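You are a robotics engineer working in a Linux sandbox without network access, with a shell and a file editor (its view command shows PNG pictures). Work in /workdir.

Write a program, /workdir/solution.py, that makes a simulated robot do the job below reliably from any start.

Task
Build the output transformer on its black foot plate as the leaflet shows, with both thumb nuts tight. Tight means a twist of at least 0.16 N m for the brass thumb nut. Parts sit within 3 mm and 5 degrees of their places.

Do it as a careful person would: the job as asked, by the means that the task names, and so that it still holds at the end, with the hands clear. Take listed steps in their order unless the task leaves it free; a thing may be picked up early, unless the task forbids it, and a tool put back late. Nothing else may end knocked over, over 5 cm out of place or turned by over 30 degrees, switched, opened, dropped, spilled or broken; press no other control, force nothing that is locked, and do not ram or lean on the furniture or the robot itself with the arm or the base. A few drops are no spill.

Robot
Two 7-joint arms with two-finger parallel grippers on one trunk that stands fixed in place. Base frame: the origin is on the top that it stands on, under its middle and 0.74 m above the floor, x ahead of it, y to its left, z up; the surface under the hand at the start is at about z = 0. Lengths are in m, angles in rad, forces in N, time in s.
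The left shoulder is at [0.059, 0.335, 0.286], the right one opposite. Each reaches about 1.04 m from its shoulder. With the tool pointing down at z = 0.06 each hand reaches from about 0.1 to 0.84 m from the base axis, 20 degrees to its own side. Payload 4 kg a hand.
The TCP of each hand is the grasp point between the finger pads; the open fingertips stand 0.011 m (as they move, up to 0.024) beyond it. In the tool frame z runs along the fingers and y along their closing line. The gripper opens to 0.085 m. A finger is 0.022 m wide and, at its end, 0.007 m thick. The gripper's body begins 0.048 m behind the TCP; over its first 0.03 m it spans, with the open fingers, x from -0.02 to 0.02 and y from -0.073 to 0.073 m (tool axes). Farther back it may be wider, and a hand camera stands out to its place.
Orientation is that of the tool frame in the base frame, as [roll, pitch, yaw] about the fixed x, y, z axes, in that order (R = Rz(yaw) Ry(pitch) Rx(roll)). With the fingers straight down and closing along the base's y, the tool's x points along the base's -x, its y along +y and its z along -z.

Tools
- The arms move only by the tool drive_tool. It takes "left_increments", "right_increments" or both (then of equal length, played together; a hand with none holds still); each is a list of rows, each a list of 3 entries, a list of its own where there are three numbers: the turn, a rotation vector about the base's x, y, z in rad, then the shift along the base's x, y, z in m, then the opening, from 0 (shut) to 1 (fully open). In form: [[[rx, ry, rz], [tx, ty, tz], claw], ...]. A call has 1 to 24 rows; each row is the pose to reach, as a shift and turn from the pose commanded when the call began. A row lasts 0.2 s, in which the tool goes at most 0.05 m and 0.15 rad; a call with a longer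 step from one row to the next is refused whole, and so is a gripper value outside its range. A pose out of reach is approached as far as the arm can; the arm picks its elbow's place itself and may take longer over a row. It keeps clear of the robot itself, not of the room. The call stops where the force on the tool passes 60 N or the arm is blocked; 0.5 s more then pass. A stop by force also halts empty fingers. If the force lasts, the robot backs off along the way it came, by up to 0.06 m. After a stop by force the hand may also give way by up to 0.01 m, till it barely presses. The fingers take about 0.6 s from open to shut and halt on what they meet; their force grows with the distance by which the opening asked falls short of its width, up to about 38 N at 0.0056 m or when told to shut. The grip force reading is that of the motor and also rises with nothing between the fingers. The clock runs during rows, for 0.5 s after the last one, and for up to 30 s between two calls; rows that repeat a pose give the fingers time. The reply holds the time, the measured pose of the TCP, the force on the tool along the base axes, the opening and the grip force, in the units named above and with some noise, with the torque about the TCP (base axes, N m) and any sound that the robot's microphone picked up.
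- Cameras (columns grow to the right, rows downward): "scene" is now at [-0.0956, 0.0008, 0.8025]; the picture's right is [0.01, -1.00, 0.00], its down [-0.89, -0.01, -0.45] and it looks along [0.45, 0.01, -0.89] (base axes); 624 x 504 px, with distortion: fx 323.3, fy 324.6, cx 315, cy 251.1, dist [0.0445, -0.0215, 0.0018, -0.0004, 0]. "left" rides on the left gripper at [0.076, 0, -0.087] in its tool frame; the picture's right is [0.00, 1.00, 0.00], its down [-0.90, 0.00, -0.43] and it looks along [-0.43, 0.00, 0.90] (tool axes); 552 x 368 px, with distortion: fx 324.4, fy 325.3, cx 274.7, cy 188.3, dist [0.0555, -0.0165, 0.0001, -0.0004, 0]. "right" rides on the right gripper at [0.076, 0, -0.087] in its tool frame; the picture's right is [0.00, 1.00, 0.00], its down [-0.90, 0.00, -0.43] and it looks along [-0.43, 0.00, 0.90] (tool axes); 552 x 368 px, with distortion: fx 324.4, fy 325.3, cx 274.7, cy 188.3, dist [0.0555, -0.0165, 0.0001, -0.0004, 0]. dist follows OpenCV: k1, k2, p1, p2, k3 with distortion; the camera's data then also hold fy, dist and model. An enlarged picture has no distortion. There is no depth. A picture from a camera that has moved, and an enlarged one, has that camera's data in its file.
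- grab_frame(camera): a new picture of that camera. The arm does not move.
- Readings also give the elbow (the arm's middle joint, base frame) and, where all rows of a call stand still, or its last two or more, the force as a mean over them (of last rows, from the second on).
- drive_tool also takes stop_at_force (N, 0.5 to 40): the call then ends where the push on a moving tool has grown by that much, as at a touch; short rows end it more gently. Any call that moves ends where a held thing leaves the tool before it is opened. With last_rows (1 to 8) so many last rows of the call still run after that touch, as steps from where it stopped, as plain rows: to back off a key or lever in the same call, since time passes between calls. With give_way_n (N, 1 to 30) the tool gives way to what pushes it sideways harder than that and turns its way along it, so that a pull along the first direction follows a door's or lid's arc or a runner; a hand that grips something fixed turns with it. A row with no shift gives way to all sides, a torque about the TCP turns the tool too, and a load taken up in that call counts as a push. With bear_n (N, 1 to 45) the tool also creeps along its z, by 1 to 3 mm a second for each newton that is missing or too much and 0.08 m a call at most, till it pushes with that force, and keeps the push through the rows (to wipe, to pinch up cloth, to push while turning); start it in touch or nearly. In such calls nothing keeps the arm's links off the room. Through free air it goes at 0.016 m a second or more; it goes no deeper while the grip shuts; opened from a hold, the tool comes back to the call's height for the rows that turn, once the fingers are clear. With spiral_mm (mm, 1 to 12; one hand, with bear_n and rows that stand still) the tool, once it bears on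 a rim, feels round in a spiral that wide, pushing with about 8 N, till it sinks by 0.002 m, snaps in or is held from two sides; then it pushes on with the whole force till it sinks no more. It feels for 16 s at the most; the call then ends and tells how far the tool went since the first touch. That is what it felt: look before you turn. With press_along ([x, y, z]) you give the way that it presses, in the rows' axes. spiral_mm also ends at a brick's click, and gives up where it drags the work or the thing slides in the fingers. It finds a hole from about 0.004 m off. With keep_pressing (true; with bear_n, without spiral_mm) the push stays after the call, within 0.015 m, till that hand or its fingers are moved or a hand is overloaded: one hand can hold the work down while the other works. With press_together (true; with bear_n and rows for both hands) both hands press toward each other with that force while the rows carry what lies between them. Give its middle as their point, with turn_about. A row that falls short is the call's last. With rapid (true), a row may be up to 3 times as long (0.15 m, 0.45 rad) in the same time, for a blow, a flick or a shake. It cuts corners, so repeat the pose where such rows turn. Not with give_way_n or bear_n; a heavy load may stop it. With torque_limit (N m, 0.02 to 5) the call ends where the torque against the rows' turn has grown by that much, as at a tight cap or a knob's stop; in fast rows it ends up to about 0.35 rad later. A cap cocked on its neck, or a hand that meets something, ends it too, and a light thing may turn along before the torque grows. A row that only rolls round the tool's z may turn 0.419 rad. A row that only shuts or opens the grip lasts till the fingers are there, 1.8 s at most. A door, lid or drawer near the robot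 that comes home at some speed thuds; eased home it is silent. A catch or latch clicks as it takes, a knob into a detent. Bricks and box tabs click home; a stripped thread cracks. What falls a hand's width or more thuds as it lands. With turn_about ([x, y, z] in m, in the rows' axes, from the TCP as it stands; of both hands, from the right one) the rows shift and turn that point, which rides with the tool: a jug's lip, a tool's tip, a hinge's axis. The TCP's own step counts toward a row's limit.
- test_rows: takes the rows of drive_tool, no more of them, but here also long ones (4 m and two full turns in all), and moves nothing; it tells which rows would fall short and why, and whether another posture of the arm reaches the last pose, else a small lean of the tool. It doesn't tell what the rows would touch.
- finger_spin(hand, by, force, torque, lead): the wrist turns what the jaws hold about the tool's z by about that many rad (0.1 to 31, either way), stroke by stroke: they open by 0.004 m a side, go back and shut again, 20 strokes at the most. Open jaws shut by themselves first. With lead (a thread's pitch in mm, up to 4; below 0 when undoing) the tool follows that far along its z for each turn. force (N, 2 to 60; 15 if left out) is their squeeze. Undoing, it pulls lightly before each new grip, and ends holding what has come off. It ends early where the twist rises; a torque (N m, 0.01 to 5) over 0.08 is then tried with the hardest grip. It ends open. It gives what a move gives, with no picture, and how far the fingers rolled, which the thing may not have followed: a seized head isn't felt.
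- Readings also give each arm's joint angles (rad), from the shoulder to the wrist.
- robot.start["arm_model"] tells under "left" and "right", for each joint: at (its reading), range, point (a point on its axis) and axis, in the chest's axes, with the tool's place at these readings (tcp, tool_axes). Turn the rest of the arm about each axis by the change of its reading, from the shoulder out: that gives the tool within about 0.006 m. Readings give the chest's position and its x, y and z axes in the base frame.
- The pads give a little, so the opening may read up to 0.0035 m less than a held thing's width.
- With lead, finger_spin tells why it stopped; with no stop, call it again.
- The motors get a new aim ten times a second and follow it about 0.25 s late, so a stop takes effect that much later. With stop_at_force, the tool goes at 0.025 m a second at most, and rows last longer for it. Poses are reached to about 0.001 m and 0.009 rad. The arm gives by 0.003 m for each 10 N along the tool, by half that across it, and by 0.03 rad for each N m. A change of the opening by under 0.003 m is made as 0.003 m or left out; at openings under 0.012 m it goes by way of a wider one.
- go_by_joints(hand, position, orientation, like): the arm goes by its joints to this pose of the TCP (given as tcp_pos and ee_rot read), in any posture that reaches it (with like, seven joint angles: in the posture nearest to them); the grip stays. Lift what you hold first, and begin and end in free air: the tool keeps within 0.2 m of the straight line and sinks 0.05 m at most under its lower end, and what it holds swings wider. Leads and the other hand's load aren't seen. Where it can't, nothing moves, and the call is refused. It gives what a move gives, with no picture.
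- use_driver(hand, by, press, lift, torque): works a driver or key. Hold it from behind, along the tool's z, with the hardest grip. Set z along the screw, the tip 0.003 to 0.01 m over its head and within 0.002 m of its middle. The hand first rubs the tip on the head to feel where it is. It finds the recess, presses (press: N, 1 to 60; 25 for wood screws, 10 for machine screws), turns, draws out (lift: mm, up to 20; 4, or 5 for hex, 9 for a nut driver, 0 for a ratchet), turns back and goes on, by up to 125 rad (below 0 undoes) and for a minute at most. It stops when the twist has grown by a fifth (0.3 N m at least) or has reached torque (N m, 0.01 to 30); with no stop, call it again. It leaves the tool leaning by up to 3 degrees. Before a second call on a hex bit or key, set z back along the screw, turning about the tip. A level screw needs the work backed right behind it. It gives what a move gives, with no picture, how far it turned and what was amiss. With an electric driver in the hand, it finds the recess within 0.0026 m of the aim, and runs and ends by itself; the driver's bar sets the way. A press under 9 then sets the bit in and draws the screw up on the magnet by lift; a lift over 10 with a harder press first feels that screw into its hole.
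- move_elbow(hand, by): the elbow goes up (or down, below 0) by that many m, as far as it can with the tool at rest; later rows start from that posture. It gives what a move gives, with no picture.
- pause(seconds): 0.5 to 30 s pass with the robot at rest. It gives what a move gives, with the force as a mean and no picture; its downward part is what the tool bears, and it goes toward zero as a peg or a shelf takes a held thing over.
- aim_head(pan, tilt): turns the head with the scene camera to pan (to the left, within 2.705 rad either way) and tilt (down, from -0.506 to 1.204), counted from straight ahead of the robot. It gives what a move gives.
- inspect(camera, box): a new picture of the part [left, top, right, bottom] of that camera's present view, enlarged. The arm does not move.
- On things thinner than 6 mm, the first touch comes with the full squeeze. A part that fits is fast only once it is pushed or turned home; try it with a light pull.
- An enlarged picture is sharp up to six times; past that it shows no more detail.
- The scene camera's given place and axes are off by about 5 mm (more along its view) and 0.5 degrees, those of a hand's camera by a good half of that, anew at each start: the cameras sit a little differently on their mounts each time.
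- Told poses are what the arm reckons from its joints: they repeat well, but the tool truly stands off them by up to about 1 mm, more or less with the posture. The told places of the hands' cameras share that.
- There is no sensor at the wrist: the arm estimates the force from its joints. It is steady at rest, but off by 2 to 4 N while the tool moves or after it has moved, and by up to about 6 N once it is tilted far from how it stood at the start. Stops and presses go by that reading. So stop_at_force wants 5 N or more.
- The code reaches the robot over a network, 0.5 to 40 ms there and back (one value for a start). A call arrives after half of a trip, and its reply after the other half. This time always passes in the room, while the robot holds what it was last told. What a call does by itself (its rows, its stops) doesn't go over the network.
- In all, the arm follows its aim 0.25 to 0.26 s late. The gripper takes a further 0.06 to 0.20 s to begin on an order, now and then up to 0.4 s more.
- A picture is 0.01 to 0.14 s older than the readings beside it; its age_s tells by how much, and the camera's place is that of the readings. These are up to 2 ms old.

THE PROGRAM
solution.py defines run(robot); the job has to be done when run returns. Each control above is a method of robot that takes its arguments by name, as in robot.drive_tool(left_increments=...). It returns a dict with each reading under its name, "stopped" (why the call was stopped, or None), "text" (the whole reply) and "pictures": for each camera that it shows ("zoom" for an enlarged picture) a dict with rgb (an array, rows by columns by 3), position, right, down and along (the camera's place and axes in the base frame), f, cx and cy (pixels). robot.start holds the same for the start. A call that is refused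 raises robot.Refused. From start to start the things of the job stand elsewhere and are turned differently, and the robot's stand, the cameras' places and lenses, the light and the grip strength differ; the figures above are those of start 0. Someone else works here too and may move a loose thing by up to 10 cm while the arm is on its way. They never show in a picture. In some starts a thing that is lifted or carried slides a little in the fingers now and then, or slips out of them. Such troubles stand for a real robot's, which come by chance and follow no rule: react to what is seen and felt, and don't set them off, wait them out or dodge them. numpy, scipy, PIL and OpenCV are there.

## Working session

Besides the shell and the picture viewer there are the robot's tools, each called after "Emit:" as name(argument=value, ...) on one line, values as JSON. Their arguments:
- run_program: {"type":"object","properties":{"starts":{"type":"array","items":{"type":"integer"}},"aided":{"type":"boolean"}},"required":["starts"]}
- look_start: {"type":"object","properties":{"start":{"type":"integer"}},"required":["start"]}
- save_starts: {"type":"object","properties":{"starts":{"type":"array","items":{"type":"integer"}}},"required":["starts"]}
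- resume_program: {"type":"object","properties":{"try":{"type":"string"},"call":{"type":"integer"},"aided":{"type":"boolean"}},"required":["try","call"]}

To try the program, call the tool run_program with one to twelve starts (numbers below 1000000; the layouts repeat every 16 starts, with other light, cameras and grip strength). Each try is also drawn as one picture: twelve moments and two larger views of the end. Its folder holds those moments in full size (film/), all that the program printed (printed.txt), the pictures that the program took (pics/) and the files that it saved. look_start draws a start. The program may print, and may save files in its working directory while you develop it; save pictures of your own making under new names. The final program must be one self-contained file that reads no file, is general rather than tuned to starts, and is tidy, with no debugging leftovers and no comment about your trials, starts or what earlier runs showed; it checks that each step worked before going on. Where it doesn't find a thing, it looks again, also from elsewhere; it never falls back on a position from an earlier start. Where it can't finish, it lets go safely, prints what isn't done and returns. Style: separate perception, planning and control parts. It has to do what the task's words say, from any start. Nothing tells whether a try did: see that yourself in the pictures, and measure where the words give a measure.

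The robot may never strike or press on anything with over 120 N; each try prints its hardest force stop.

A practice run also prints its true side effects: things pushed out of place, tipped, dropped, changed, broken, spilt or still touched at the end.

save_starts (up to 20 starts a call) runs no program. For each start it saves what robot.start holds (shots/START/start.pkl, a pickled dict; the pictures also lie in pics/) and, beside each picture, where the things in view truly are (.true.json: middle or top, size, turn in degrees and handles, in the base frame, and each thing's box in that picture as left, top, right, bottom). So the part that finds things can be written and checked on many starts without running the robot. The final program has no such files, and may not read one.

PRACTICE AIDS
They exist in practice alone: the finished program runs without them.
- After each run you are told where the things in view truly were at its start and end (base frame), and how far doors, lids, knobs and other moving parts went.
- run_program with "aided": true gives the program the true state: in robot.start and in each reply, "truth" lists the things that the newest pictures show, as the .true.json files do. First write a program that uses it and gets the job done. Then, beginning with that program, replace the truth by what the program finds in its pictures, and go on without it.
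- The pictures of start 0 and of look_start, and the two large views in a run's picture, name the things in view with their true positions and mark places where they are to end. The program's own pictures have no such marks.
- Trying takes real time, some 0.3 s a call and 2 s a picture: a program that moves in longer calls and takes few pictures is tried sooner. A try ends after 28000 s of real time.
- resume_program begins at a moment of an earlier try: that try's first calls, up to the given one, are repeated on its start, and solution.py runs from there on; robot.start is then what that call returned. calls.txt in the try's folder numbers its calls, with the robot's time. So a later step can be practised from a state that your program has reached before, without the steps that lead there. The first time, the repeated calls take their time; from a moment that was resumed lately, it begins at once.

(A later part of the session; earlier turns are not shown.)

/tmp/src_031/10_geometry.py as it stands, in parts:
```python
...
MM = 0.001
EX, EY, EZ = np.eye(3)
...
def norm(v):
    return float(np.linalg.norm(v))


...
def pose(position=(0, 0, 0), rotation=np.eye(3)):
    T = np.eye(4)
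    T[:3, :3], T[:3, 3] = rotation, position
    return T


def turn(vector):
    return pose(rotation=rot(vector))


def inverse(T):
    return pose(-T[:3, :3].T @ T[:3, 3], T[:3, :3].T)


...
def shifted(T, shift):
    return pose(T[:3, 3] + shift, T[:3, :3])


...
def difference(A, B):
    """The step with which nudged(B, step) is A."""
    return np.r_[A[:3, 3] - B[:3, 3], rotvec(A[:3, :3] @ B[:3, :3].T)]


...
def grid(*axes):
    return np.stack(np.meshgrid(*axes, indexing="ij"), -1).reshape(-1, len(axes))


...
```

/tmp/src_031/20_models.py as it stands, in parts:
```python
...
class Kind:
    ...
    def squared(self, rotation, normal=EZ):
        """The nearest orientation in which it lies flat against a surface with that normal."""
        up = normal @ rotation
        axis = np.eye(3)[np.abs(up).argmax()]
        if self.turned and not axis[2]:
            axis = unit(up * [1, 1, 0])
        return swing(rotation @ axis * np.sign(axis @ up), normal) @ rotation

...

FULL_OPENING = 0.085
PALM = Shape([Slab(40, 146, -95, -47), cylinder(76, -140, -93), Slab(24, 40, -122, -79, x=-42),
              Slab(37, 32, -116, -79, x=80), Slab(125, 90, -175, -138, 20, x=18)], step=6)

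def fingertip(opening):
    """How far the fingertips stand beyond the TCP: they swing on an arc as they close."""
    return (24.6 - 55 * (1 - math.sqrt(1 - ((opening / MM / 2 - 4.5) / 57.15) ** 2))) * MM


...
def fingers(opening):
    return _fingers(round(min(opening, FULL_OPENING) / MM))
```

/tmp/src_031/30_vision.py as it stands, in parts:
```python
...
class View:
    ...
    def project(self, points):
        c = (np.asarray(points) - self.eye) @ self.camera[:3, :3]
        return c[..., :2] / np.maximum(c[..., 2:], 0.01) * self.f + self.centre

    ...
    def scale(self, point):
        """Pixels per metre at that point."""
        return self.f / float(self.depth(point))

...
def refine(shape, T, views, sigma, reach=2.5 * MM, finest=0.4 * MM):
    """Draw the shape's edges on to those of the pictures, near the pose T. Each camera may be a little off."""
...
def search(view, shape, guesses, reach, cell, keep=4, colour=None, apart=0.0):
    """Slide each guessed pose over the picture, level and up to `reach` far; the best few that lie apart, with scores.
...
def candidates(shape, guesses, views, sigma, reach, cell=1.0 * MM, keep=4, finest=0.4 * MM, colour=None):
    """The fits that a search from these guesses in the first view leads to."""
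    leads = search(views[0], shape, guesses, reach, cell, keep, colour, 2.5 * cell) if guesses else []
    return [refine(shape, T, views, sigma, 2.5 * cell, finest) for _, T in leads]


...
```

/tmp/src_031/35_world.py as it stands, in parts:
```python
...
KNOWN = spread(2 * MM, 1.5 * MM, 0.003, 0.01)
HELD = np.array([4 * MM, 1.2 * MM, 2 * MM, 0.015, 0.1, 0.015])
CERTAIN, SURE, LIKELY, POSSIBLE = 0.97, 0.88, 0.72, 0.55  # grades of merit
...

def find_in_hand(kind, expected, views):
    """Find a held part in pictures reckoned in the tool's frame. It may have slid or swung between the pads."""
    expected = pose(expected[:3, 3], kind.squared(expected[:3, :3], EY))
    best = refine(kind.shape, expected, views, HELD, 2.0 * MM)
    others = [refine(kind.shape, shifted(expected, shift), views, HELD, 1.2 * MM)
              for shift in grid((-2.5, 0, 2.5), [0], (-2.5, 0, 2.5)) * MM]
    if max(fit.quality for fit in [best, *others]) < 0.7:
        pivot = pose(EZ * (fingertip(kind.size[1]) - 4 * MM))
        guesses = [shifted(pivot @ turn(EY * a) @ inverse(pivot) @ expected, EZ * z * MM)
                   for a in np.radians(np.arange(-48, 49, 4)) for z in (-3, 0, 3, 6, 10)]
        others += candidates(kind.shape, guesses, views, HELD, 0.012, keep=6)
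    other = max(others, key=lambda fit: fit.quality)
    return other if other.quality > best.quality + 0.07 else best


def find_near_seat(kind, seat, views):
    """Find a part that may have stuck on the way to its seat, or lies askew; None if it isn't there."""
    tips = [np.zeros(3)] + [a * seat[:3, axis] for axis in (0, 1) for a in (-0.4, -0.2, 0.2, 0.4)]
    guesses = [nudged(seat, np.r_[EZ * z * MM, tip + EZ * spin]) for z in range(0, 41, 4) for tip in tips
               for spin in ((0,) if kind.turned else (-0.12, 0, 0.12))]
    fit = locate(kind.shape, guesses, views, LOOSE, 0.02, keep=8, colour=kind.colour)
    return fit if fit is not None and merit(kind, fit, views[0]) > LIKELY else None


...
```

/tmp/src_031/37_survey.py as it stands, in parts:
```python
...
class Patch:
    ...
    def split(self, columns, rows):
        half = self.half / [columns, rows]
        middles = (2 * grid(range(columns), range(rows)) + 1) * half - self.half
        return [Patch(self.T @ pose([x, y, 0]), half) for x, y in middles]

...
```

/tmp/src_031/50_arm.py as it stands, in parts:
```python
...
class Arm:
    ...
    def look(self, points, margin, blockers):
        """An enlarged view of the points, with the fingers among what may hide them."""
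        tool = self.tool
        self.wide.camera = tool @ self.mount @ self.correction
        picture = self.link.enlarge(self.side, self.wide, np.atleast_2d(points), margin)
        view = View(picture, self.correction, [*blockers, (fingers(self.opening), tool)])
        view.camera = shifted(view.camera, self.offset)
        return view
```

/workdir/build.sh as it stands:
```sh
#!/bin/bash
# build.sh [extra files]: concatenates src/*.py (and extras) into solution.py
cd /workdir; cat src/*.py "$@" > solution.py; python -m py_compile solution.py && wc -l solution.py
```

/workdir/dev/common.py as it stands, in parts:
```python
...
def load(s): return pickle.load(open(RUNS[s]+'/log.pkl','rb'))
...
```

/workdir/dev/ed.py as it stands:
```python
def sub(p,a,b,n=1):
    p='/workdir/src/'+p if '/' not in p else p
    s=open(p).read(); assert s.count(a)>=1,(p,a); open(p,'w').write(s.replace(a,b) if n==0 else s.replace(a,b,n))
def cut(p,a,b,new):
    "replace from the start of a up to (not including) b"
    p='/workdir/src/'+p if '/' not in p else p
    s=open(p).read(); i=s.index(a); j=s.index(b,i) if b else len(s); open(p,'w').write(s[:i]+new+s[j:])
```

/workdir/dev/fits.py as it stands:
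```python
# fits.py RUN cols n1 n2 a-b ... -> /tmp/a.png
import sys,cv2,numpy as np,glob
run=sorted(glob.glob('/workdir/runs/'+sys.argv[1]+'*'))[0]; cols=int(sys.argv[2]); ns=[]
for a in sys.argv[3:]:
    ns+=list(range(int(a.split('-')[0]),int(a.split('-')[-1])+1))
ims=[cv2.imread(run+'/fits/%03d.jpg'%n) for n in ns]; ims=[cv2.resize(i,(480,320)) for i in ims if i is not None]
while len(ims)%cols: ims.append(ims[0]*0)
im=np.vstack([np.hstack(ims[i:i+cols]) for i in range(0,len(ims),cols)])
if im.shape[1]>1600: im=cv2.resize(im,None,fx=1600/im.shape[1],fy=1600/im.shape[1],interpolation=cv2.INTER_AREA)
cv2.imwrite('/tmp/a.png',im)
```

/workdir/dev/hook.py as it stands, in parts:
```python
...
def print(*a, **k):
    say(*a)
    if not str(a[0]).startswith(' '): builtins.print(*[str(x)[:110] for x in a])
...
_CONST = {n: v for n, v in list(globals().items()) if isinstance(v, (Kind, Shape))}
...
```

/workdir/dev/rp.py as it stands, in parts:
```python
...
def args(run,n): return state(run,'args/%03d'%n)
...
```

View /tmp/a.png

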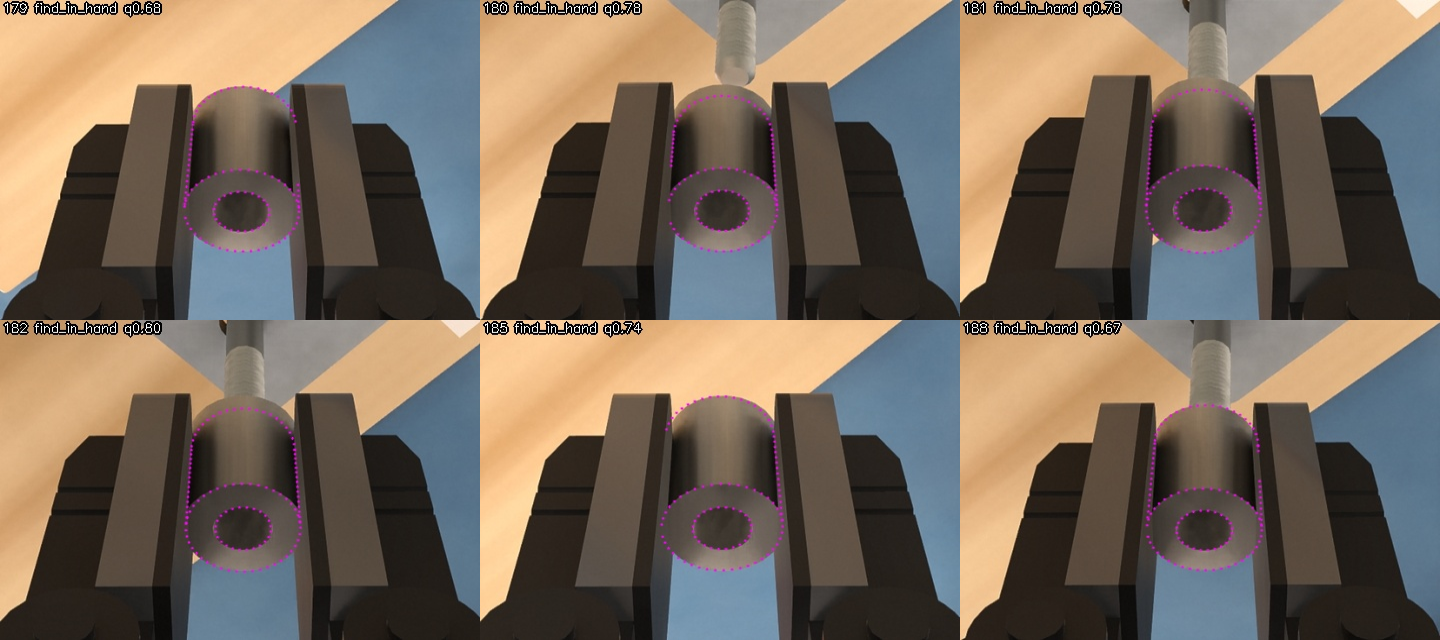

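```bash
cd /workdir && cat > /tmp/ih.py <<'E'
exec(open('/workdir/dev/rp.py').read())
import re,sys
for run in sorted(glob.glob('/workdir/runs/0[23][0-9]_start*')):
    if not os.path.exists(run+'/log.txt') or not os.path.exists(run+'/args'): continue
    for l in open(run+'/log.txt'):
        m=re.search(r'find_in_hand #(\d+) q([\d.]+) at \[(.*?)\] moved \[(.*?)\]',l)
        if not m: continue
        mv=np.array(m[4].split(),float)
        if norm(mv[:3])<2.0 and float(m[2])>0.66: continue
        try: name,a,k,r=args(os.path.basename(run),int(m[1]))
        except Exception as e: continue
        kind,exp,views=a
        e2=pose(exp[:3,3],kind.squared(exp[:3,:3],EY))
        near=refine(kind.shape,e2,views,HELD,2*MM)
        new=find_in_hand(kind,exp,views)
        print(os.path.basename(run),m[1],kind.name,'near q%.2f'%near.quality,(difference(near.T,exp)*1e3).round(1)[[0,2,4]],'now q%.2f'%new.quality,(difference(new.T,exp)*1e3).round(1)[[0,2,4]])
E
python /tmp/ih.py 2>&1 | tail -80
```

```text
021_start10 92 washer near q0.66 [ 0.   0.2 -0.5] now q0.66 [ 0.   0.2 -0.5]
021_start8 57 core near q0.97 [-0.6 -0.2 -1.2] now q0.97 [-0.6 -0.2 -1.2]
021_start8 81 red coil near q0.52 [ 0.7 -3.1 19.4] now q0.91 [-1.7 -0.1 -3.4]
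023_start14 245 thumb nut near q0.49 [ 0.5  0.8 -3.4] now q0.49 [ 0.5  0.8 -3.4]
023_start8 54 core near q0.49 [-0.3 -0.6 -0.8] now q0.95 [-0.5 -0.4 -1.7]
030_start8 74 spacer near q0.61 [ -1.    2.2 162.2] now q0.83 [1.4 0.8 0.3]
031_start0 118 yellow coil near q0.28 [  -1.8   -0.1 -125.5] now q0.83 [ 0.4  5.7 13.4]
031_start0 142 red coil near q0.81 [-0.2  2.5 -0.8] now q0.81 [-0.2  2.5 -0.8]
031_start0 210 spacer near q0.86 [-2.   0.9 -8.1] now q0.86 [-2.   0.9 -8.1]
031_start3 180 spacer near q0.69 [ 0.6 -0.3  0.5] now q0.78 [ -4.3   5.5 -74.2]
031_start3 185 spacer near q0.74 [ 4.6 -5.8 74.4] now q0.74 [ 4.6 -5.8 74.4]
031_start3 197 spacer near q0.71 [ 0.6 -2.4  9. ] now q0.71 [ 0.6 -2.4  9. ]
031_start5 82 red coil near q0.38 [  0.7   0.3 -38.9] now q0.92 [-0.3  5.8 22.4]
031_start6 126 yellow coil near q0.49 [ -0.5   2.2 -48.1] now q0.85 [-1.1  5.9  6.5]
031_start6 204 spacer near q0.75 [ 1.3 -2.1 31.5] now q0.75 [ 1.3 -2.1 31.5]
031_start6 208 spacer near q0.82 [ -1.6   1.9 -16.6] now q0.82 [ -1.6   1.9 -16.6]
031_start6 262 thumb nut near q0.65 [ 0.3 -0.2  8.4] now q0.65 [ 0.3 -0.2  8.4]
```

```bash
cd /workdir && cat dev/common.py | head -60; cat > /tmp/v.py <<'E'
exec(open('/workdir/dev/rp.py').read())
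ims=[]
for run,n in (('031_start3',185),('031_start3',180),('031_start6',204),('031_start0',210)):
    name,a,k,r=args(run,n); v=a[2][0]
    c=v.project(r.T[:3,3]).astype(int)
    im=np.clip(v.rgb*1.3,0,255).astype(np.uint8)[c[1]-130:c[1]+130,c[0]-100:c[0]+100]
    ims.append(cv2.resize(im,None,fx=2,fy=2,interpolation=cv2.INTER_CUBIC)); print(v.rgb.shape,v.scale(r.T[:3,3]))
cv2.imwrite('/tmp/a.png',np.hstack(ims)[...,::-1])
E
python /tmp/v.py
```

```text
import glob,pickle,time,sys
for f in sorted(glob.glob('/workdir/src/*.py')): exec(compile(open(f).read(),f,'exec'))
np.set_printoptions(precision=2,suppress=True,linewidth=190)
RUNS={s:f'/workdir/runs/{"007" if s in(4,8) else "008"}_start{s}' for s in(0,1,3,4,6,7,8,10,11,14)}
def load(s): return pickle.load(open(RUNS[s]+'/log.pkl','rb'))
def draw(view,items,crop=None,w=400):
    im=np.clip(view.rgb,0,255).astype(np.uint8); allp=[]
    pts=[(outline(view,sh,T)[1],c) for sh,T,c in items]
    x0=y0=0; s=w/im.shape[1]
    if crop and pts and len(pts[0][0]):
        p=pts[0][0]; c=(p.min(0)+p.max(0))/2; r=max((p.max(0)-p.min(0)).max()*crop/2,20); x0,y0=c[0]-r,c[1]-r*.75; s=w/2/r
    im=cv2.warpAffine(im,np.array([[s,0,-x0*s],[0,s,-y0*s]]),(w,int(w*.75)),flags=cv2.INTER_CUBIC)
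    for p,c in pts:
        for u in p: cv2.circle(im,tuple(np.round((u-[x0,y0])*s*16).astype(int).tolist()),10,c,-1,cv2.LINE_AA,4)
    return im
def label(im,t,y=12): cv2.putText(im,t,(2,y),0,.42,(0,0,0),3); cv2.putText(im,t,(2,y),0,.42,(255,255,255),1); return im
def sheet(ims,cols,name='/tmp/a.png'):
    ims=list(ims)
    while len(ims)%cols: ims.append(ims[0]*0)
    cv2.imwrite(name,np.vstack([np.hstack(ims[i:i+cols]) for i in range(0,len(ims),cols)])[...,::-1])
MAG=(255,0,255);GRN=(0,255,0)
NAMES = {'brass thumb nut': NUT, 'brown terminal board': TERMINAL, 'ceramic spacer': SPACER, 'core bar': BAR, 'insulating washer': WASHER,
         'red coil': RED_COIL, 'yellow coil': YELLOW_COIL, 'steel clamp': CLAMP, 'three-legged core': CORE}
def true_parts(d):
    out=[]
    for t in d['truth']:
        if t['name'] in NAMES:
            k=NAMES[t['name']]; p=np.array(t['centre'])+EZ*{CLAMP:0.003,TERMINAL:-0.003}.get(k,0)
            if not any(k is o[0] and norm(p-o[1][:3,3])<0.004 for o in out): out.append((k,pose(p,rot(EZ*math.radians(t['yaw']))),t.get('tilt',0)))
    return out
import json
def pic(run,n):
    f=glob.glob(f'/workdir/runs/{run}*/pics/{n:03d}_*.json')[0]; j=json.load(open(f)); j['rgb']=cv2.imread(f[:-5]+'.png')[...,::-1]; return j
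(372, 552, 3) 9422.980076175221
(372, 552, 3) 8505.315171672493
(372, 552, 3) 9562.491652729528
(372, 552, 3) 8715.414195944632
```

View /tmp/a.png

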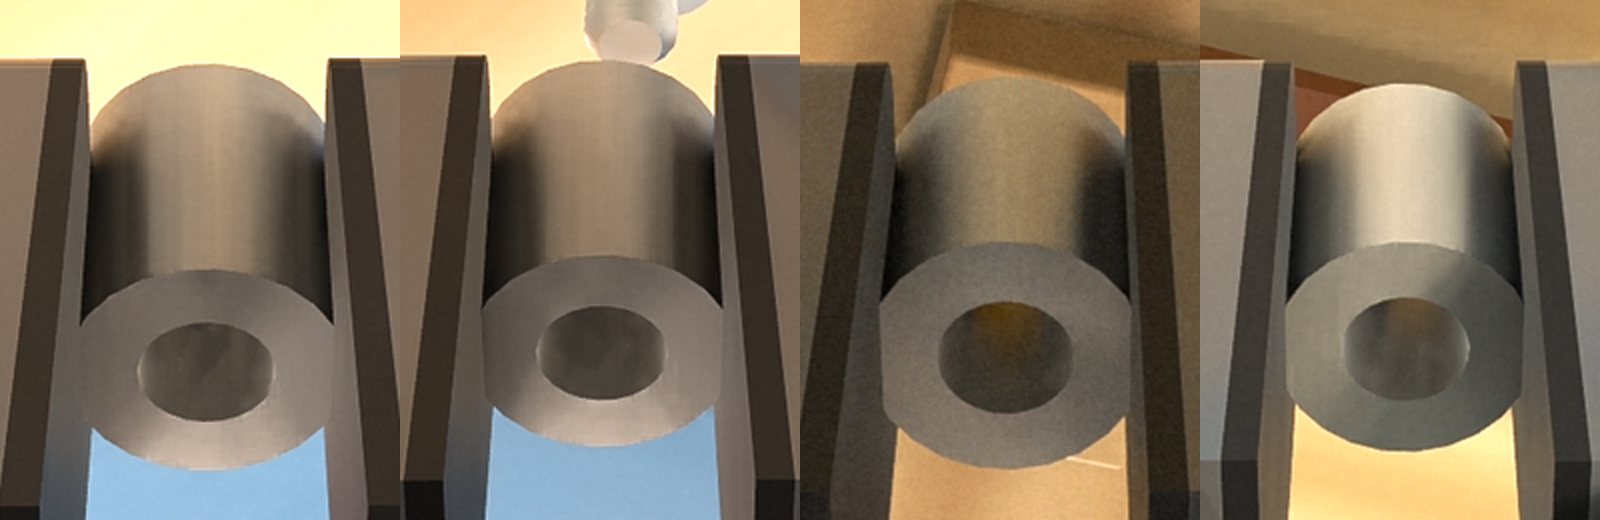

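```bash
cd /workdir && cat > /tmp/ih2.py <<'E'
exec(open('/workdir/dev/rp.py').read())
import re,sys
def narrowed(v,d):
    v=copy.copy(v); b=list(v.blockers); sh,T=b[-1]
    half=sh.solids[0].centre[1]; op=2*(abs(half)-3.5*MM)
    b[-1]=(fingers(op-d),T); v.blockers=b; return v
res=collections.defaultdict(list)
for run in sorted(glob.glob('/workdir/runs/0[23][0-9]_start*')):
    if not os.path.exists(run+'/log.txt') or not os.path.exists(run+'/args'): continue
    prev=''; grasp=None
    for l in open(run+'/log.txt'):
        if 'follow #' in l: prev='follow'
        m=re.search(r'find_in_hand #(\d+) q([\d.]+) at \[(.*?)\] moved \[(.*?)\]',l)
        if not m: continue
        try: name,a,k,r=args(os.path.basename(run),int(m[1]))
        except Exception as e: continue
        kind,exp,views=a
        first=prev=='follow'; prev=''
        if first: grasp=exp
        if grasp is None: continue
        out=[]
        for d in (0,2*MM):
            f=find_in_hand(kind,grasp,[narrowed(views[0],d)])
            out.append(np.r_[f.quality,(difference(f.T,grasp)*1e3)[[0,2,4]]])
        res[kind.name].append((os.path.basename(run),int(m[1]),first,np.array(out)))
pickle.dump(dict(res),open('/tmp/ih2.pkl','wb'))
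for k,v in res.items():
    A=np.array([x[3] for x in v]); print(k,len(v))
    for i in range(2): print('   ',i,'median',np.median(A[:,i],0),'mad',1.48*np.median(np.abs(A[:,i]-np.median(A[:,i],0)),0),'minq %.2f'%A[:,i,0].min())
E
time python /tmp/ih2.py 2>&1 | tail -80
```

```text
Traceback (most recent call last):
  File "/tmp/ih2.py", line 23, in <module>
    f=find_in_hand(kind,grasp,[narrowed(views[0],d)])
  File "/workdir/src/35_world.py", line 206, in find_in_hand
    expected = pose(expected[:3, 3], kind.squared(expected[:3, :3], EY))
                                     ^^^^^^^^^^^^
AttributeError: 'Shape' object has no attribute 'squared'
real	2m15.375s
user	2m13.887s
sys	0m0.584s
```

```bash
cd /workdir && sed -i "s/        kind,exp,views=a/        kind,exp,views=a\n        if not isinstance(kind,Kind): kind=next(k for k in _CONST.values() if isinstance(k,Kind) and k.shape is kind)/" /tmp/ih2.py && time python /tmp/ih2.py 2>&1 | tail -80
```

```text
Traceback (most recent call last):
  File "/tmp/ih2.py", line 17, in <module>
    kind,exp,views=a
    ^^^^^^^^^^^^^^
ValueError: too many values to unpack (expected 3)
real	2m14.985s
user	2m13.195s
sys	0m0.441s
```

```bash
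cd /workdir && sed -i "s/        kind,exp,views=a/        kind,exp,views=a[:3]/" /tmp/ih2.py && time python /tmp/ih2.py 2>&1 | tail -80
```

```text
core 81
    0 median [ 0.91 -0.14 -0.07 -0.17] mad [0.03 0.33 0.33 1.82] minq 0.00
    1 median [ 0.93 -0.1  -0.1  -0.34] mad [0.03 0.31 0.3  1.9 ] minq 0.00
washer 217
    0 median [ 0.78  0.09 -0.65 -1.67] mad [0.03 0.27 0.55 2.41] minq 0.00
    1 median [ 0.82  0.1  -0.66 -1.5 ] mad [0.03 0.26 0.54 2.21] minq 0.00
red coil 134
    0 median [ 0.84 -0.09  0.08  0.38] mad [0.04 0.58 0.39 2.96] minq 0.00
    1 median [ 0.87 -0.04  0.04  1.02] mad [0.03 0.54 0.36 2.54] minq 0.00
yellow coil 66
    0 median [0.85 0.16 0.2  0.  ] mad [0.04 0.48 0.33 3.22] minq 0.00
    1 median [0.88 0.18 0.13 0.13] mad [0.03 0.5  0.34 2.4 ] minq 0.00
core bar 56
    0 median [0.89 0.1  0.07 2.44] mad [0.04 0.3  0.55 5.52] minq 0.00
    1 median [0.94 0.17 0.02 2.59] mad [0.02 0.31 0.53 5.53] minq 0.00
clamp 52
    0 median [ 0.86 -0.   -0.16 -0.8 ] mad [0.05 0.21 0.37 1.67] minq 0.74
    1 median [ 0.88 -0.   -0.22 -0.73] mad [0.04 0.21 0.36 1.64] minq 0.82
spacer 109
    0 median [ 0.86 -0.05 -0.09  3.19] mad [0.06 0.6  0.67 5.12] minq 0.66
    1 median [ 0.95  0.13 -0.25  3.87] mad [0.04 0.44 0.4  3.74] minq 0.83
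terminal board 46
    0 median [ 0.82  0.02 -0.03  0.13] mad [0.02 0.29 0.36 2.11] minq 0.76
    1 median [ 0.87  0.04 -0.07 -0.33] mad [0.03 0.3  0.39 1.98] minq 0.80
thumb nut 93
    0 median [ 0.78 -0.37 -0.29 -3.56] mad [0.05 0.4  0.4  4.83] minq 0.49
    1 median [ 0.84 -0.25 -0.46 -2.44] mad [0.06 0.32 0.37 4.64] minq 0.55
real	5m14.970s
user	5m13.339s
sys	0m1.258s
```

```bash
cd /workdir && python - <<'E'
import pickle,numpy as np
np.set_printoptions(precision=2,suppress=True)
r=pickle.load(open('/tmp/ih2.pkl','rb'))
for k,v in r.items():
    for run,n,first,o in v:
        if (abs(o[1,1])>1.3 or abs(o[1,2])>1.7 or o[1,0]<.68) and o[1,0]>0: print(k,run,n,first,o[0],o[1])
E
```

```text
core 023_start1 62 False [  0.88  -1.52  -1.3  135.18] [  0.86  -1.52  -1.31 135.24]
washer 023_start1 125 False [ 0.8   0.26  3.44 48.53] [ 0.8   0.26  3.44 48.53]
washer 023_start7 131 False [ 0.81  0.29 -1.93 -3.74] [ 0.86  0.29 -1.93 -3.72]
washer 023_start7 132 False [ 0.82  0.38 -1.74 -2.93] [ 0.86  0.39 -1.75 -2.84]
washer 023_start7 133 False [ 0.81  0.29 -1.82 -3.14] [ 0.86  0.3  -1.83 -3.  ]
red coil 021_start8 81 False [ 0.89 -1.59 -0.25 -7.37] [ 0.9  -1.62 -0.24 -6.91]
red coil 023_start1 86 False [ 0.8   1.37 -0.97  9.86] [ 0.83  1.37 -0.97  9.77]
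red coil 023_start1 113 False [ 0.78  1.01  7.04 20.85] [ 0.78  1.01  7.04 20.85]
red coil 023_start8 81 False [  0.89  -1.44  -0.03 -10.65] [ 0.89 -1.34 -0.17 -9.11]
red coil 031_start0 142 False [ 0.81 -0.08  2.49 -3.09] [ 0.85 -0.07  2.48 -2.9 ]
red coil 031_start0 143 False [  0.89  -1.18   3.51 -15.04] [ 0.82 -0.83  2.64 12.51]
red coil 031_start0 144 False [ 0.81 -0.34  2.61 -3.28] [ 0.85 -0.34  2.61 -3.22]
red coil 031_start0 145 False [ 0.81 -0.29  2.54 -2.42] [ 0.85 -0.29  2.54 -2.4 ]
red coil 031_start5 82 False [ 0.91  0.3   5.29 21.99] [ 0.9   0.38  5.17 23.41]
red coil 031_start5 83 False [ 0.89  0.39  5.18 23.5 ] [ 0.76  0.46  5.16 15.71]
red coil 031_start5 84 False [ 0.9   0.18  4.84 23.53] [ 0.89  0.26  4.73 24.87]
yellow coil 031_start0 118 False [ 0.83  0.23  6.05 17.38] [ 0.87  0.27  5.96 18.16]
yellow coil 031_start0 119 False [ 0.84  0.12  6.7  17.15] [ 0.88  0.09  6.78 16.68]
yellow coil 031_start0 120 False [ 0.84  0.01  6.58 15.79] [ 0.88  0.08  6.42 16.88]
yellow coil 031_start0 121 False [ 0.88  0.19  7.04 15.81] [ 0.91  0.2   7.03 15.96]
yellow coil 031_start6 126 False [ 0.85 -1.52  5.72 -1.84] [ 0.85 -1.52  5.72 -1.86]
yellow coil 031_start6 127 False [ 0.72 -0.94  5.21 10.29] [ 0.89 -1.55  6.27 -2.17]
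yellow coil 031_start6 128 False [ 0.85 -1.48  5.96 -2.23] [ 0.89 -1.47  5.96 -2.14]
yellow coil 031_start6 129 False [ 0.84 -1.3   5.68 -0.89] [ 0.88 -1.3   5.67 -1.09]
clamp 021_start10 173 False [ 0.83 -1.64  0.71 -2.12] [ 0.83 -1.64  0.7  -2.  ]
clamp 021_start10 175 False [ 0.81 -1.44  0.32 -0.16] [ 0.84 -1.44  0.29  0.08]
clamp 021_start10 176 False [ 0.83 -1.55  0.3  -0.23] [ 0.83 -1.54  0.27  0.12]
spacer 030_start8 74 False [ 0.83  1.34  1.46 -4.9 ] [ 0.9   1.51  1.27 -4.21]
spacer 030_start8 75 False [ 0.85  1.43  1.44 -5.1 ] [ 0.94  1.49  1.38 -4.37]
spacer 030_start8 77 False [ 0.84  1.3   1.03 -5.64] [ 0.96  1.47  0.79 -4.34]
spacer 031_start3 197 False [ 0.82  0.83 -2.28  8.1 ] [ 0.92  0.62 -1.99  8.58]
spacer 031_start3 198 False [ 0.82  0.67 -1.89  6.56] [ 0.9   0.71 -1.93  7.19]
spacer 031_start3 199 False [ 0.89  0.74 -1.92  8.  ] [ 0.95  0.9  -2.15  7.49]
spacer 031_start3 200 False [ 0.87  0.37 -1.96  7.49] [ 0.98  0.47 -2.11  7.33]
thumb nut 023_start14 245 True [ 0.49  0.53  0.84 -3.36] [ 0.55 -0.3   3.04 51.79]
```

```bash
cd /workdir && grep -n -E "#24[2-9] |#25[0-2] " runs/023_start14/log.txt | cut -c1-170; python dev/fits.py 023_start14 3 244 245 248 
```

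```text
396: 766.0    follow #242 q0.80 m1.00 at [ 507.56 -199.06   12.1 ] moved [  0.34   1.21  -1.     9.56  27.06 -16.4 ] 0.8s
400: 771.6    follow #243 q0.80 m0.99 at [ 508.35 -199.17   12.23] moved [ 0.79 -0.11  0.12  1.64 -7.23 -1.41] 0.8s
401: 771.6    follow #244 q0.78 m0.98 at [ 507.61 -198.78   13.32] moved [-0.74  0.39  1.09 -0.4   5.76 -0.12] 1.1s
403: 780.2    find_in_hand #245 q0.47 at [ 0.63 -0.65 28.13] moved [ 0.36 -0.65  1.09 -1.18 -4.55  1.54] 0.3s
411: 803.9    follow #246 q0.94 m1.16 at [290.45 160.79  16.  ] moved [  -9.55    0.79   -4.14   77.37 -938.58   -0.18] 0.7s
413: 809.3    follow #247 q0.87 m1.09 at [290.39 160.76  16.  ] moved [-0.06 -0.03  0.    0.26 -0.24 -0.  ] 0.7s
414: 809.3    follow #248 q0.91 m1.14 at [290.47 160.79  16.  ] moved [ 0.08  0.02 -0.    0.23 -0.06 -0.  ] 0.9s
416: 817.5    find_in_hand #249 q0.85 at [-0.8   0.96 25.67] moved [-0.45  0.96  0.21 -6.08 -2.79 -0.  ] 0.0s
417: 821.2    find_known #250 q0.64 at [299.58  -5.07  -0.37] moved [-0.74  0.44  0.01 -1.14  0.42 -1.08] 0.6s
418: 821.2    find_in_hand #252 q0.93 at [-0.3   0.92 25.31] moved [ 0.5  -0.05 -0.36 -1.34 -3.95 -0.01] 0.1s
```

View /tmp/a.png

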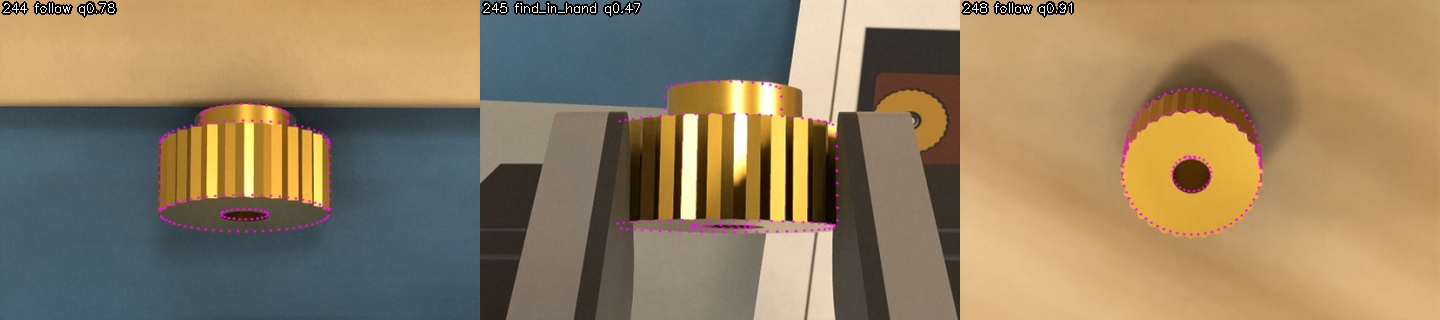

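```bash
cd /workdir && grep -n -B14 -A22 "core doesn't go home" runs/031_start6/log.txt | cut -c1-230 | head -70; sed -n '150,156p' runs/031_start6/calls.txt | cut -c1-400
```

```text
81- 344.2    plan core 1 ('left', 'cost 0.08', 'tilt 8', 'yaw -132', 'open 36', array([ 0.  ,  0.  , 20.12])) 0.2s
82- 346.1    follow #63 q0.92 m1.02 at [186.44  -7.69  32.66] moved [-0.07  0.3  -0.15  2.34 -0.96  0.21] 0.3s
83- 346.1    follow #64 q0.93 m1.03 at [186.48  -7.84  32.74] moved [ 0.04 -0.15  0.07 -1.32  0.29 -0.28] 0.4s
84- 350.2      [133] drive_tool l {'stop_at_force': 9} [183.9  -8.6  52.7] F [0.5, -1.0, -0.2] w 0.0356 q3 0.02 
85- 353.9    find_in_hand #65 q0.91 at [ 0.14  0.29 20.  ] moved [ -0.03   0.29   0.11 -10.68  -2.09   0.6 ] 0.2s
86- 357.5    find_known #66 q0.83 at [300.09  94.54   0.31] moved [ 0.27 -0.32  0.35 -1.68  0.66  1.59] 1.2s
87- 357.5    find_in_hand #68 q0.89 at [-0.01  0.47 19.67] moved [-0.15  0.18 -0.34  0.76 -1.12 -0.4 ] 0.2s
88- 360.9    find_in_hand #69 q0.88 at [-0.23  0.67 19.77] moved [-0.22  0.19  0.1  -1.51  0.81 -0.79] 0.3s
89- 361.9    aim error [ 0.04  0.22 -0.2  -1.64 -1.86 -1.67]
90- 361.9    find_in_hand #70 q0.89 at [-0.16  0.67 20.07] moved [ 0.07  0.01  0.3  -0.87  0.74  0.7 ] 0.3s
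91- 362.9    aim error [ 0.06  0.73  0.25  7.72 -3.3   7.7 ]
92- 362.9    find_in_hand #71 q0.86 at [-0.13  0.93 19.83] moved [ 0.06  0.26 -0.08  2.28  2.35  0.21] 0.3s
93- 363.9    aim error [-0.11 -0.17 -0.17 -2.51  5.46 -1.25]
94- 365.4      [151] drive_tool l {'stop_at_force': 7} [299.6  94.4  66.6] F [0.0, -0.3, -5.7] w 0.0241 q3 0.05 stopped in row 5 (left hand): the force on the tool changed by as much as was asked; the commanded pose now lies on th
95: 365.4 !! SETBACK the core doesn't go home
96: 365.4 Setback: the core doesn't go home
97- 368.7 STEP 0 core 152
98- 371.7    find_known #72 q0.80 at [299.78  94.8    0.51] moved [-0.04 -0.06  0.56 -1.68  1.6   2.22] 0.7s
99- 371.7    find_in_hand #74 q0.89 at [-0.19  1.09 19.77] moved [-0.02  0.33 -0.12  0.97 -1.23  0.77] 0.2s
100- 375.1    find_in_hand #75 q0.89 at [-0.19  0.65 19.44] moved [ 0.   -0.44 -0.33 -1.2  -0.28 -1.77] 0.2s
101- 376.1    aim error [-0.25  0.24  0.28  0.01 -0.83  0.38]
102- 376.1    find_in_hand #76 q0.88 at [-0.1   0.64 19.85] moved [ 0.1  -0.01  0.4  -0.87 -0.61 -0.  ] 0.3s
103- 377.1    aim error [-0.15 -0.71 -0.21 -0.3  -1.26  0.38]
104- 377.1    find_in_hand #77 q0.90 at [-0.47  0.75 19.8 ] moved [-0.32  0.11  0.15 -2.49 -1.47 -0.07] 0.3s
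105- 378.0    aim error [ 0.28  0.18  0.24 -0.79 -2.09  0.36]
106- 379.7      [166] drive_tool l {'stop_at_force': 7} [299.7  94.3  63.2] F [0.8, -0.2, -6.3] w 0.0241 q3 0.03 
107- 380.4      [167] drive_tool l {'stop_at_force': 12} [299.5  95.3  63.1] F [0.8, -1.2, -3.1] w 0.0241 q3 0.03 
108- 388.0    find_known #78 q0.88 at [299.85  95.38  43.04] moved [-0.    0.5  -0.47  1.39 -1.   -0.15] 0.6s
109- 388.0    seated core 0.88 [-0.    0.5  -0.47  1.39 -1.   -0.15]
110- 388.0 STEP 1 washer 175
111- 388.0    plan washer 1 ('left', 'cost 0.11', 'tilt 0', 'yaw -90', 'open 60', array([ 0. , -0. , 16.3])) 1.0s
112- 393.0    follow #80 q0.91 m1.08 at [ 275.35 -166.59   24.01] moved [-0.18  0.69  0.    0.71  1.16  3.5 ] 0.1s
113- 393.0    plan washer 1 ('left', 'cost 0.07', 'tilt 0', 'yaw -90', 'open 60', array([ 0. ,  0. , 16.3])) 0.1s
114- 394.6    follow #81 q0.90 m1.07 at [ 275.26 -167.     24.01] moved [-0.09 -0.41  0.   -1.35 -0.31 -0.47] 0.1s
115- 394.6    follow #82 q0.91 m1.08 at [ 275.28 -166.82   24.01] moved [0.02 0.18 0.   0.05 0.62 0.29] 0.2s
116- 397.7      [182] drive_tool l {'stop_at_force': 9} [ 274.3 -166.2   39.9] F [-0.3, -0.6, 1.6] w 0.0601 q3 -0.02 
117- 401.8    find_in_hand #83 q0.76 at [ 0.14  0.47 15.3 ] moved [ -0.26   0.47  -0.76 -25.07  -1.56   1.95] 0.2s
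118- 406.4    find_known #84 q0.91 at [300.08  95.38  43.04] moved [ 0.23  0.    0.01  0.12 -0.02 -0.66] 0.5s
150 363.9 s drive_tool
151 365.4 s drive_tool
152 368.7 s drive_tool
153 370.0 s drive_tool
154 370.0 s inspect
155 371.7 s drive_tool
156 371.7 s inspect
```

```bash
cd /workdir && python - <<'E'
exec(open('dev/ed.py').read())
sub('50_arm.py',"(fingers(self.opening), tool)])","(fingers(max(0.0, self.opening - PAD_GIVE)), tool)])")
sub('20_models.py',"FULL_OPENING = 0.085\n","FULL_OPENING = 0.085\nPAD_GIVE = 2 * MM  # a held part's edges that sink into the pads can't be seen\n")
cut('35_world.py',"def find_in_hand","def find_near_seat",'''def find_in_hand(kind, expected, views):
    """Find a held part in pictures reckoned in the tool's frame. It may have slid or swung between the pads."""
    expected = pose(expected[:3, 3], kind.squared(expected[:3, :3], EY))
    best = refine(kind.shape, expected, views, HELD, 2.0 * MM)
    shifts = np.vstack([grid((-2.5, 0, 2.5), [0], (-2.5, 0, 2.5)), grid([0], (-1.2, 1.2), [0])]) * MM
    others = [refine(kind.shape, shifted(expected, shift), views, HELD, 1.2 * MM) for shift in shifts]
    if max(fit.quality for fit in [best, *others]) < 0.78:
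        pivot = pose(EZ * (fingertip(kind.size[1]) - 4 * MM))
        guesses = [shifted(pivot @ turn(EY * a) @ inverse(pivot) @ expected, EZ * z * MM)
                   for a in np.radians(np.arange(-48, 49, 4)) for z in (-3, 0, 3, 6, 10)]
        others += candidates(kind.shape, guesses, views, HELD, 0.012, keep=6)
    return max([best, *others], key=lambda fit: fit.quality + 0.06 * (fit is best) - 10 * norm(difference(fit.T, expected)[:3]))


''')
sub('35_world.py',"HELD = np.array([4 * MM, 1.2 * MM, 2 * MM,","HELD = np.array([2.5 * MM, 1.2 * MM, 2.5 * MM,")
E
cat > /tmp/ih3.py <<'E'
exec(open('/tmp/ih2.py').read().split('res=coll')[0])
for run,ns in (('031_start3',(179,180,181,197)),('023_start14',(245,)),('031_start0',(118,142,143,210)),('031_start5',(82,83)),('031_start6',(126,127,204,208,262)),('030_start8',(74,)),('023_start8',(54,)),('021_start8',(81,)),('023_start1',(62,113,125))):
    for n in ns:
        name,a,k,r=args(run,n); kind,exp,views=a[:3]
        if not isinstance(kind,Kind): kind=next(k for k in _CONST.values() if isinstance(k,Kind) and k.shape is kind)
        f=find_in_hand(kind,exp,[narrowed(views[0],2*MM)]); print(run,n,kind.name,'q%.2f'%f.quality,f.T[:3,3]*1e3,(difference(f.T,exp)*1e3).round(1))
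E
python /tmp/ih3.py
```

```text
031_start3 179 spacer q0.96 [-0.89 -0.12 20.  ] [-0.3 -0.5 -0.  15.3  1.4 -2.1]
031_start3 180 spacer q0.97 [-0.44 -0.08 19.97] [ 0.7 -0.2 -0.3 19.2 -0.3 -2.6]
031_start3 181 spacer q0.96 [-0.76  0.   20.08] [ 4.7  0.2 -5.7 -3.6 74.6  0.5]
031_start3 197 spacer q0.92 [ 0.04  0.49 16.49] [ 0.9 -0.  -2.9 26.6 11.7 -0.1]
023_start14 245 thumb nut q0.54 [-0.07 -1.   30.16] [-0.3 -1.   3.1 -3.8 51.7  5.7]
031_start0 118 yellow coil q0.87 [ 0.26 -0.6  22.57] [ 0.4  0.   5.7 -6.8 13.5 -2.4]
031_start0 142 red coil q0.85 [ 0.65  0.28 19.71] [-0.2  0.9  2.5 -2.  -0.9 -1.7]
031_start0 143 red coil q0.89 [ 0.43 -0.03 19.62] [-0.2 -0.3 -0.1 -1.4  0.1 -0.2]
031_start0 210 spacer q0.93 [-0.68 -0.61 17.53] [-1.7 -0.1  0.5 34.3 -8.1 -0.2]
031_start5 82 red coil q0.90 [-0.3   0.45 23.41] [-0.2 -0.4  5.7 -5.4 23.9 -1. ]
031_start5 83 red coil q0.88 [-0.15  0.39 23.21] [ 0.2 -0.1 -0.3 -0.2  3.7  0.3]
031_start6 126 yellow coil q0.85 [-0.89  1.01 22.72] [-1.1  0.5  5.8  3.3  7.3 -2.9]
031_start6 127 yellow coil q0.89 [-0.96  0.82 23.31] [-0.  -0.2  0.5 -4.  -0.   0.5]
031_start6 204 spacer q0.84 [ 0.02  1.14 17.98] [  0.1   1.1  -0.7 -28.4  14.1   0.4]
031_start6 208 spacer q0.94 [ 0.02  0.51 18.69] [ -1.3  -0.4   1.5 -46.7 -15.9   0.6]
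031_start6 262 thumb nut q0.70 [-0.78  0.56 24.38] [ 0.5 -0.8 -0.4 10.7 10.  -0. ]
030_start8 74 spacer q0.90 [-6.66 -0.28 26.59] [ 1.6 -0.4  0.6 -3.7  1.1  2.8]
023_start8 54 core q0.96 [-0.88  1.06 20.39] [-0.5  2.3 -0.4  1.  -1.8 -0.6]
021_start8 81 red coil q0.89 [-1.58  0.46 17.17] [-1.5  1.2 -0.3 -0.8 -1.7 -0.7]
023_start1 62 core q0.86 [-1.03 -0.21 19.48] [ 0.3 -0.2 -0.4  1.8  1.9  1.9]
023_start1 113 red coil q0.77 [301.05  -4.8   49.71] [ 0.8  0.1 -0.2  1.2 15.1  0.9]
023_start1 125 washer q0.93 [300.67  -5.4   56.18] [ 0.4 -0.5 -0.3 -3.5  1.  -0.3]
```

```bash
cd /workdir && ./build.sh dev/hook.py
```

```text
2460 solution.py
```

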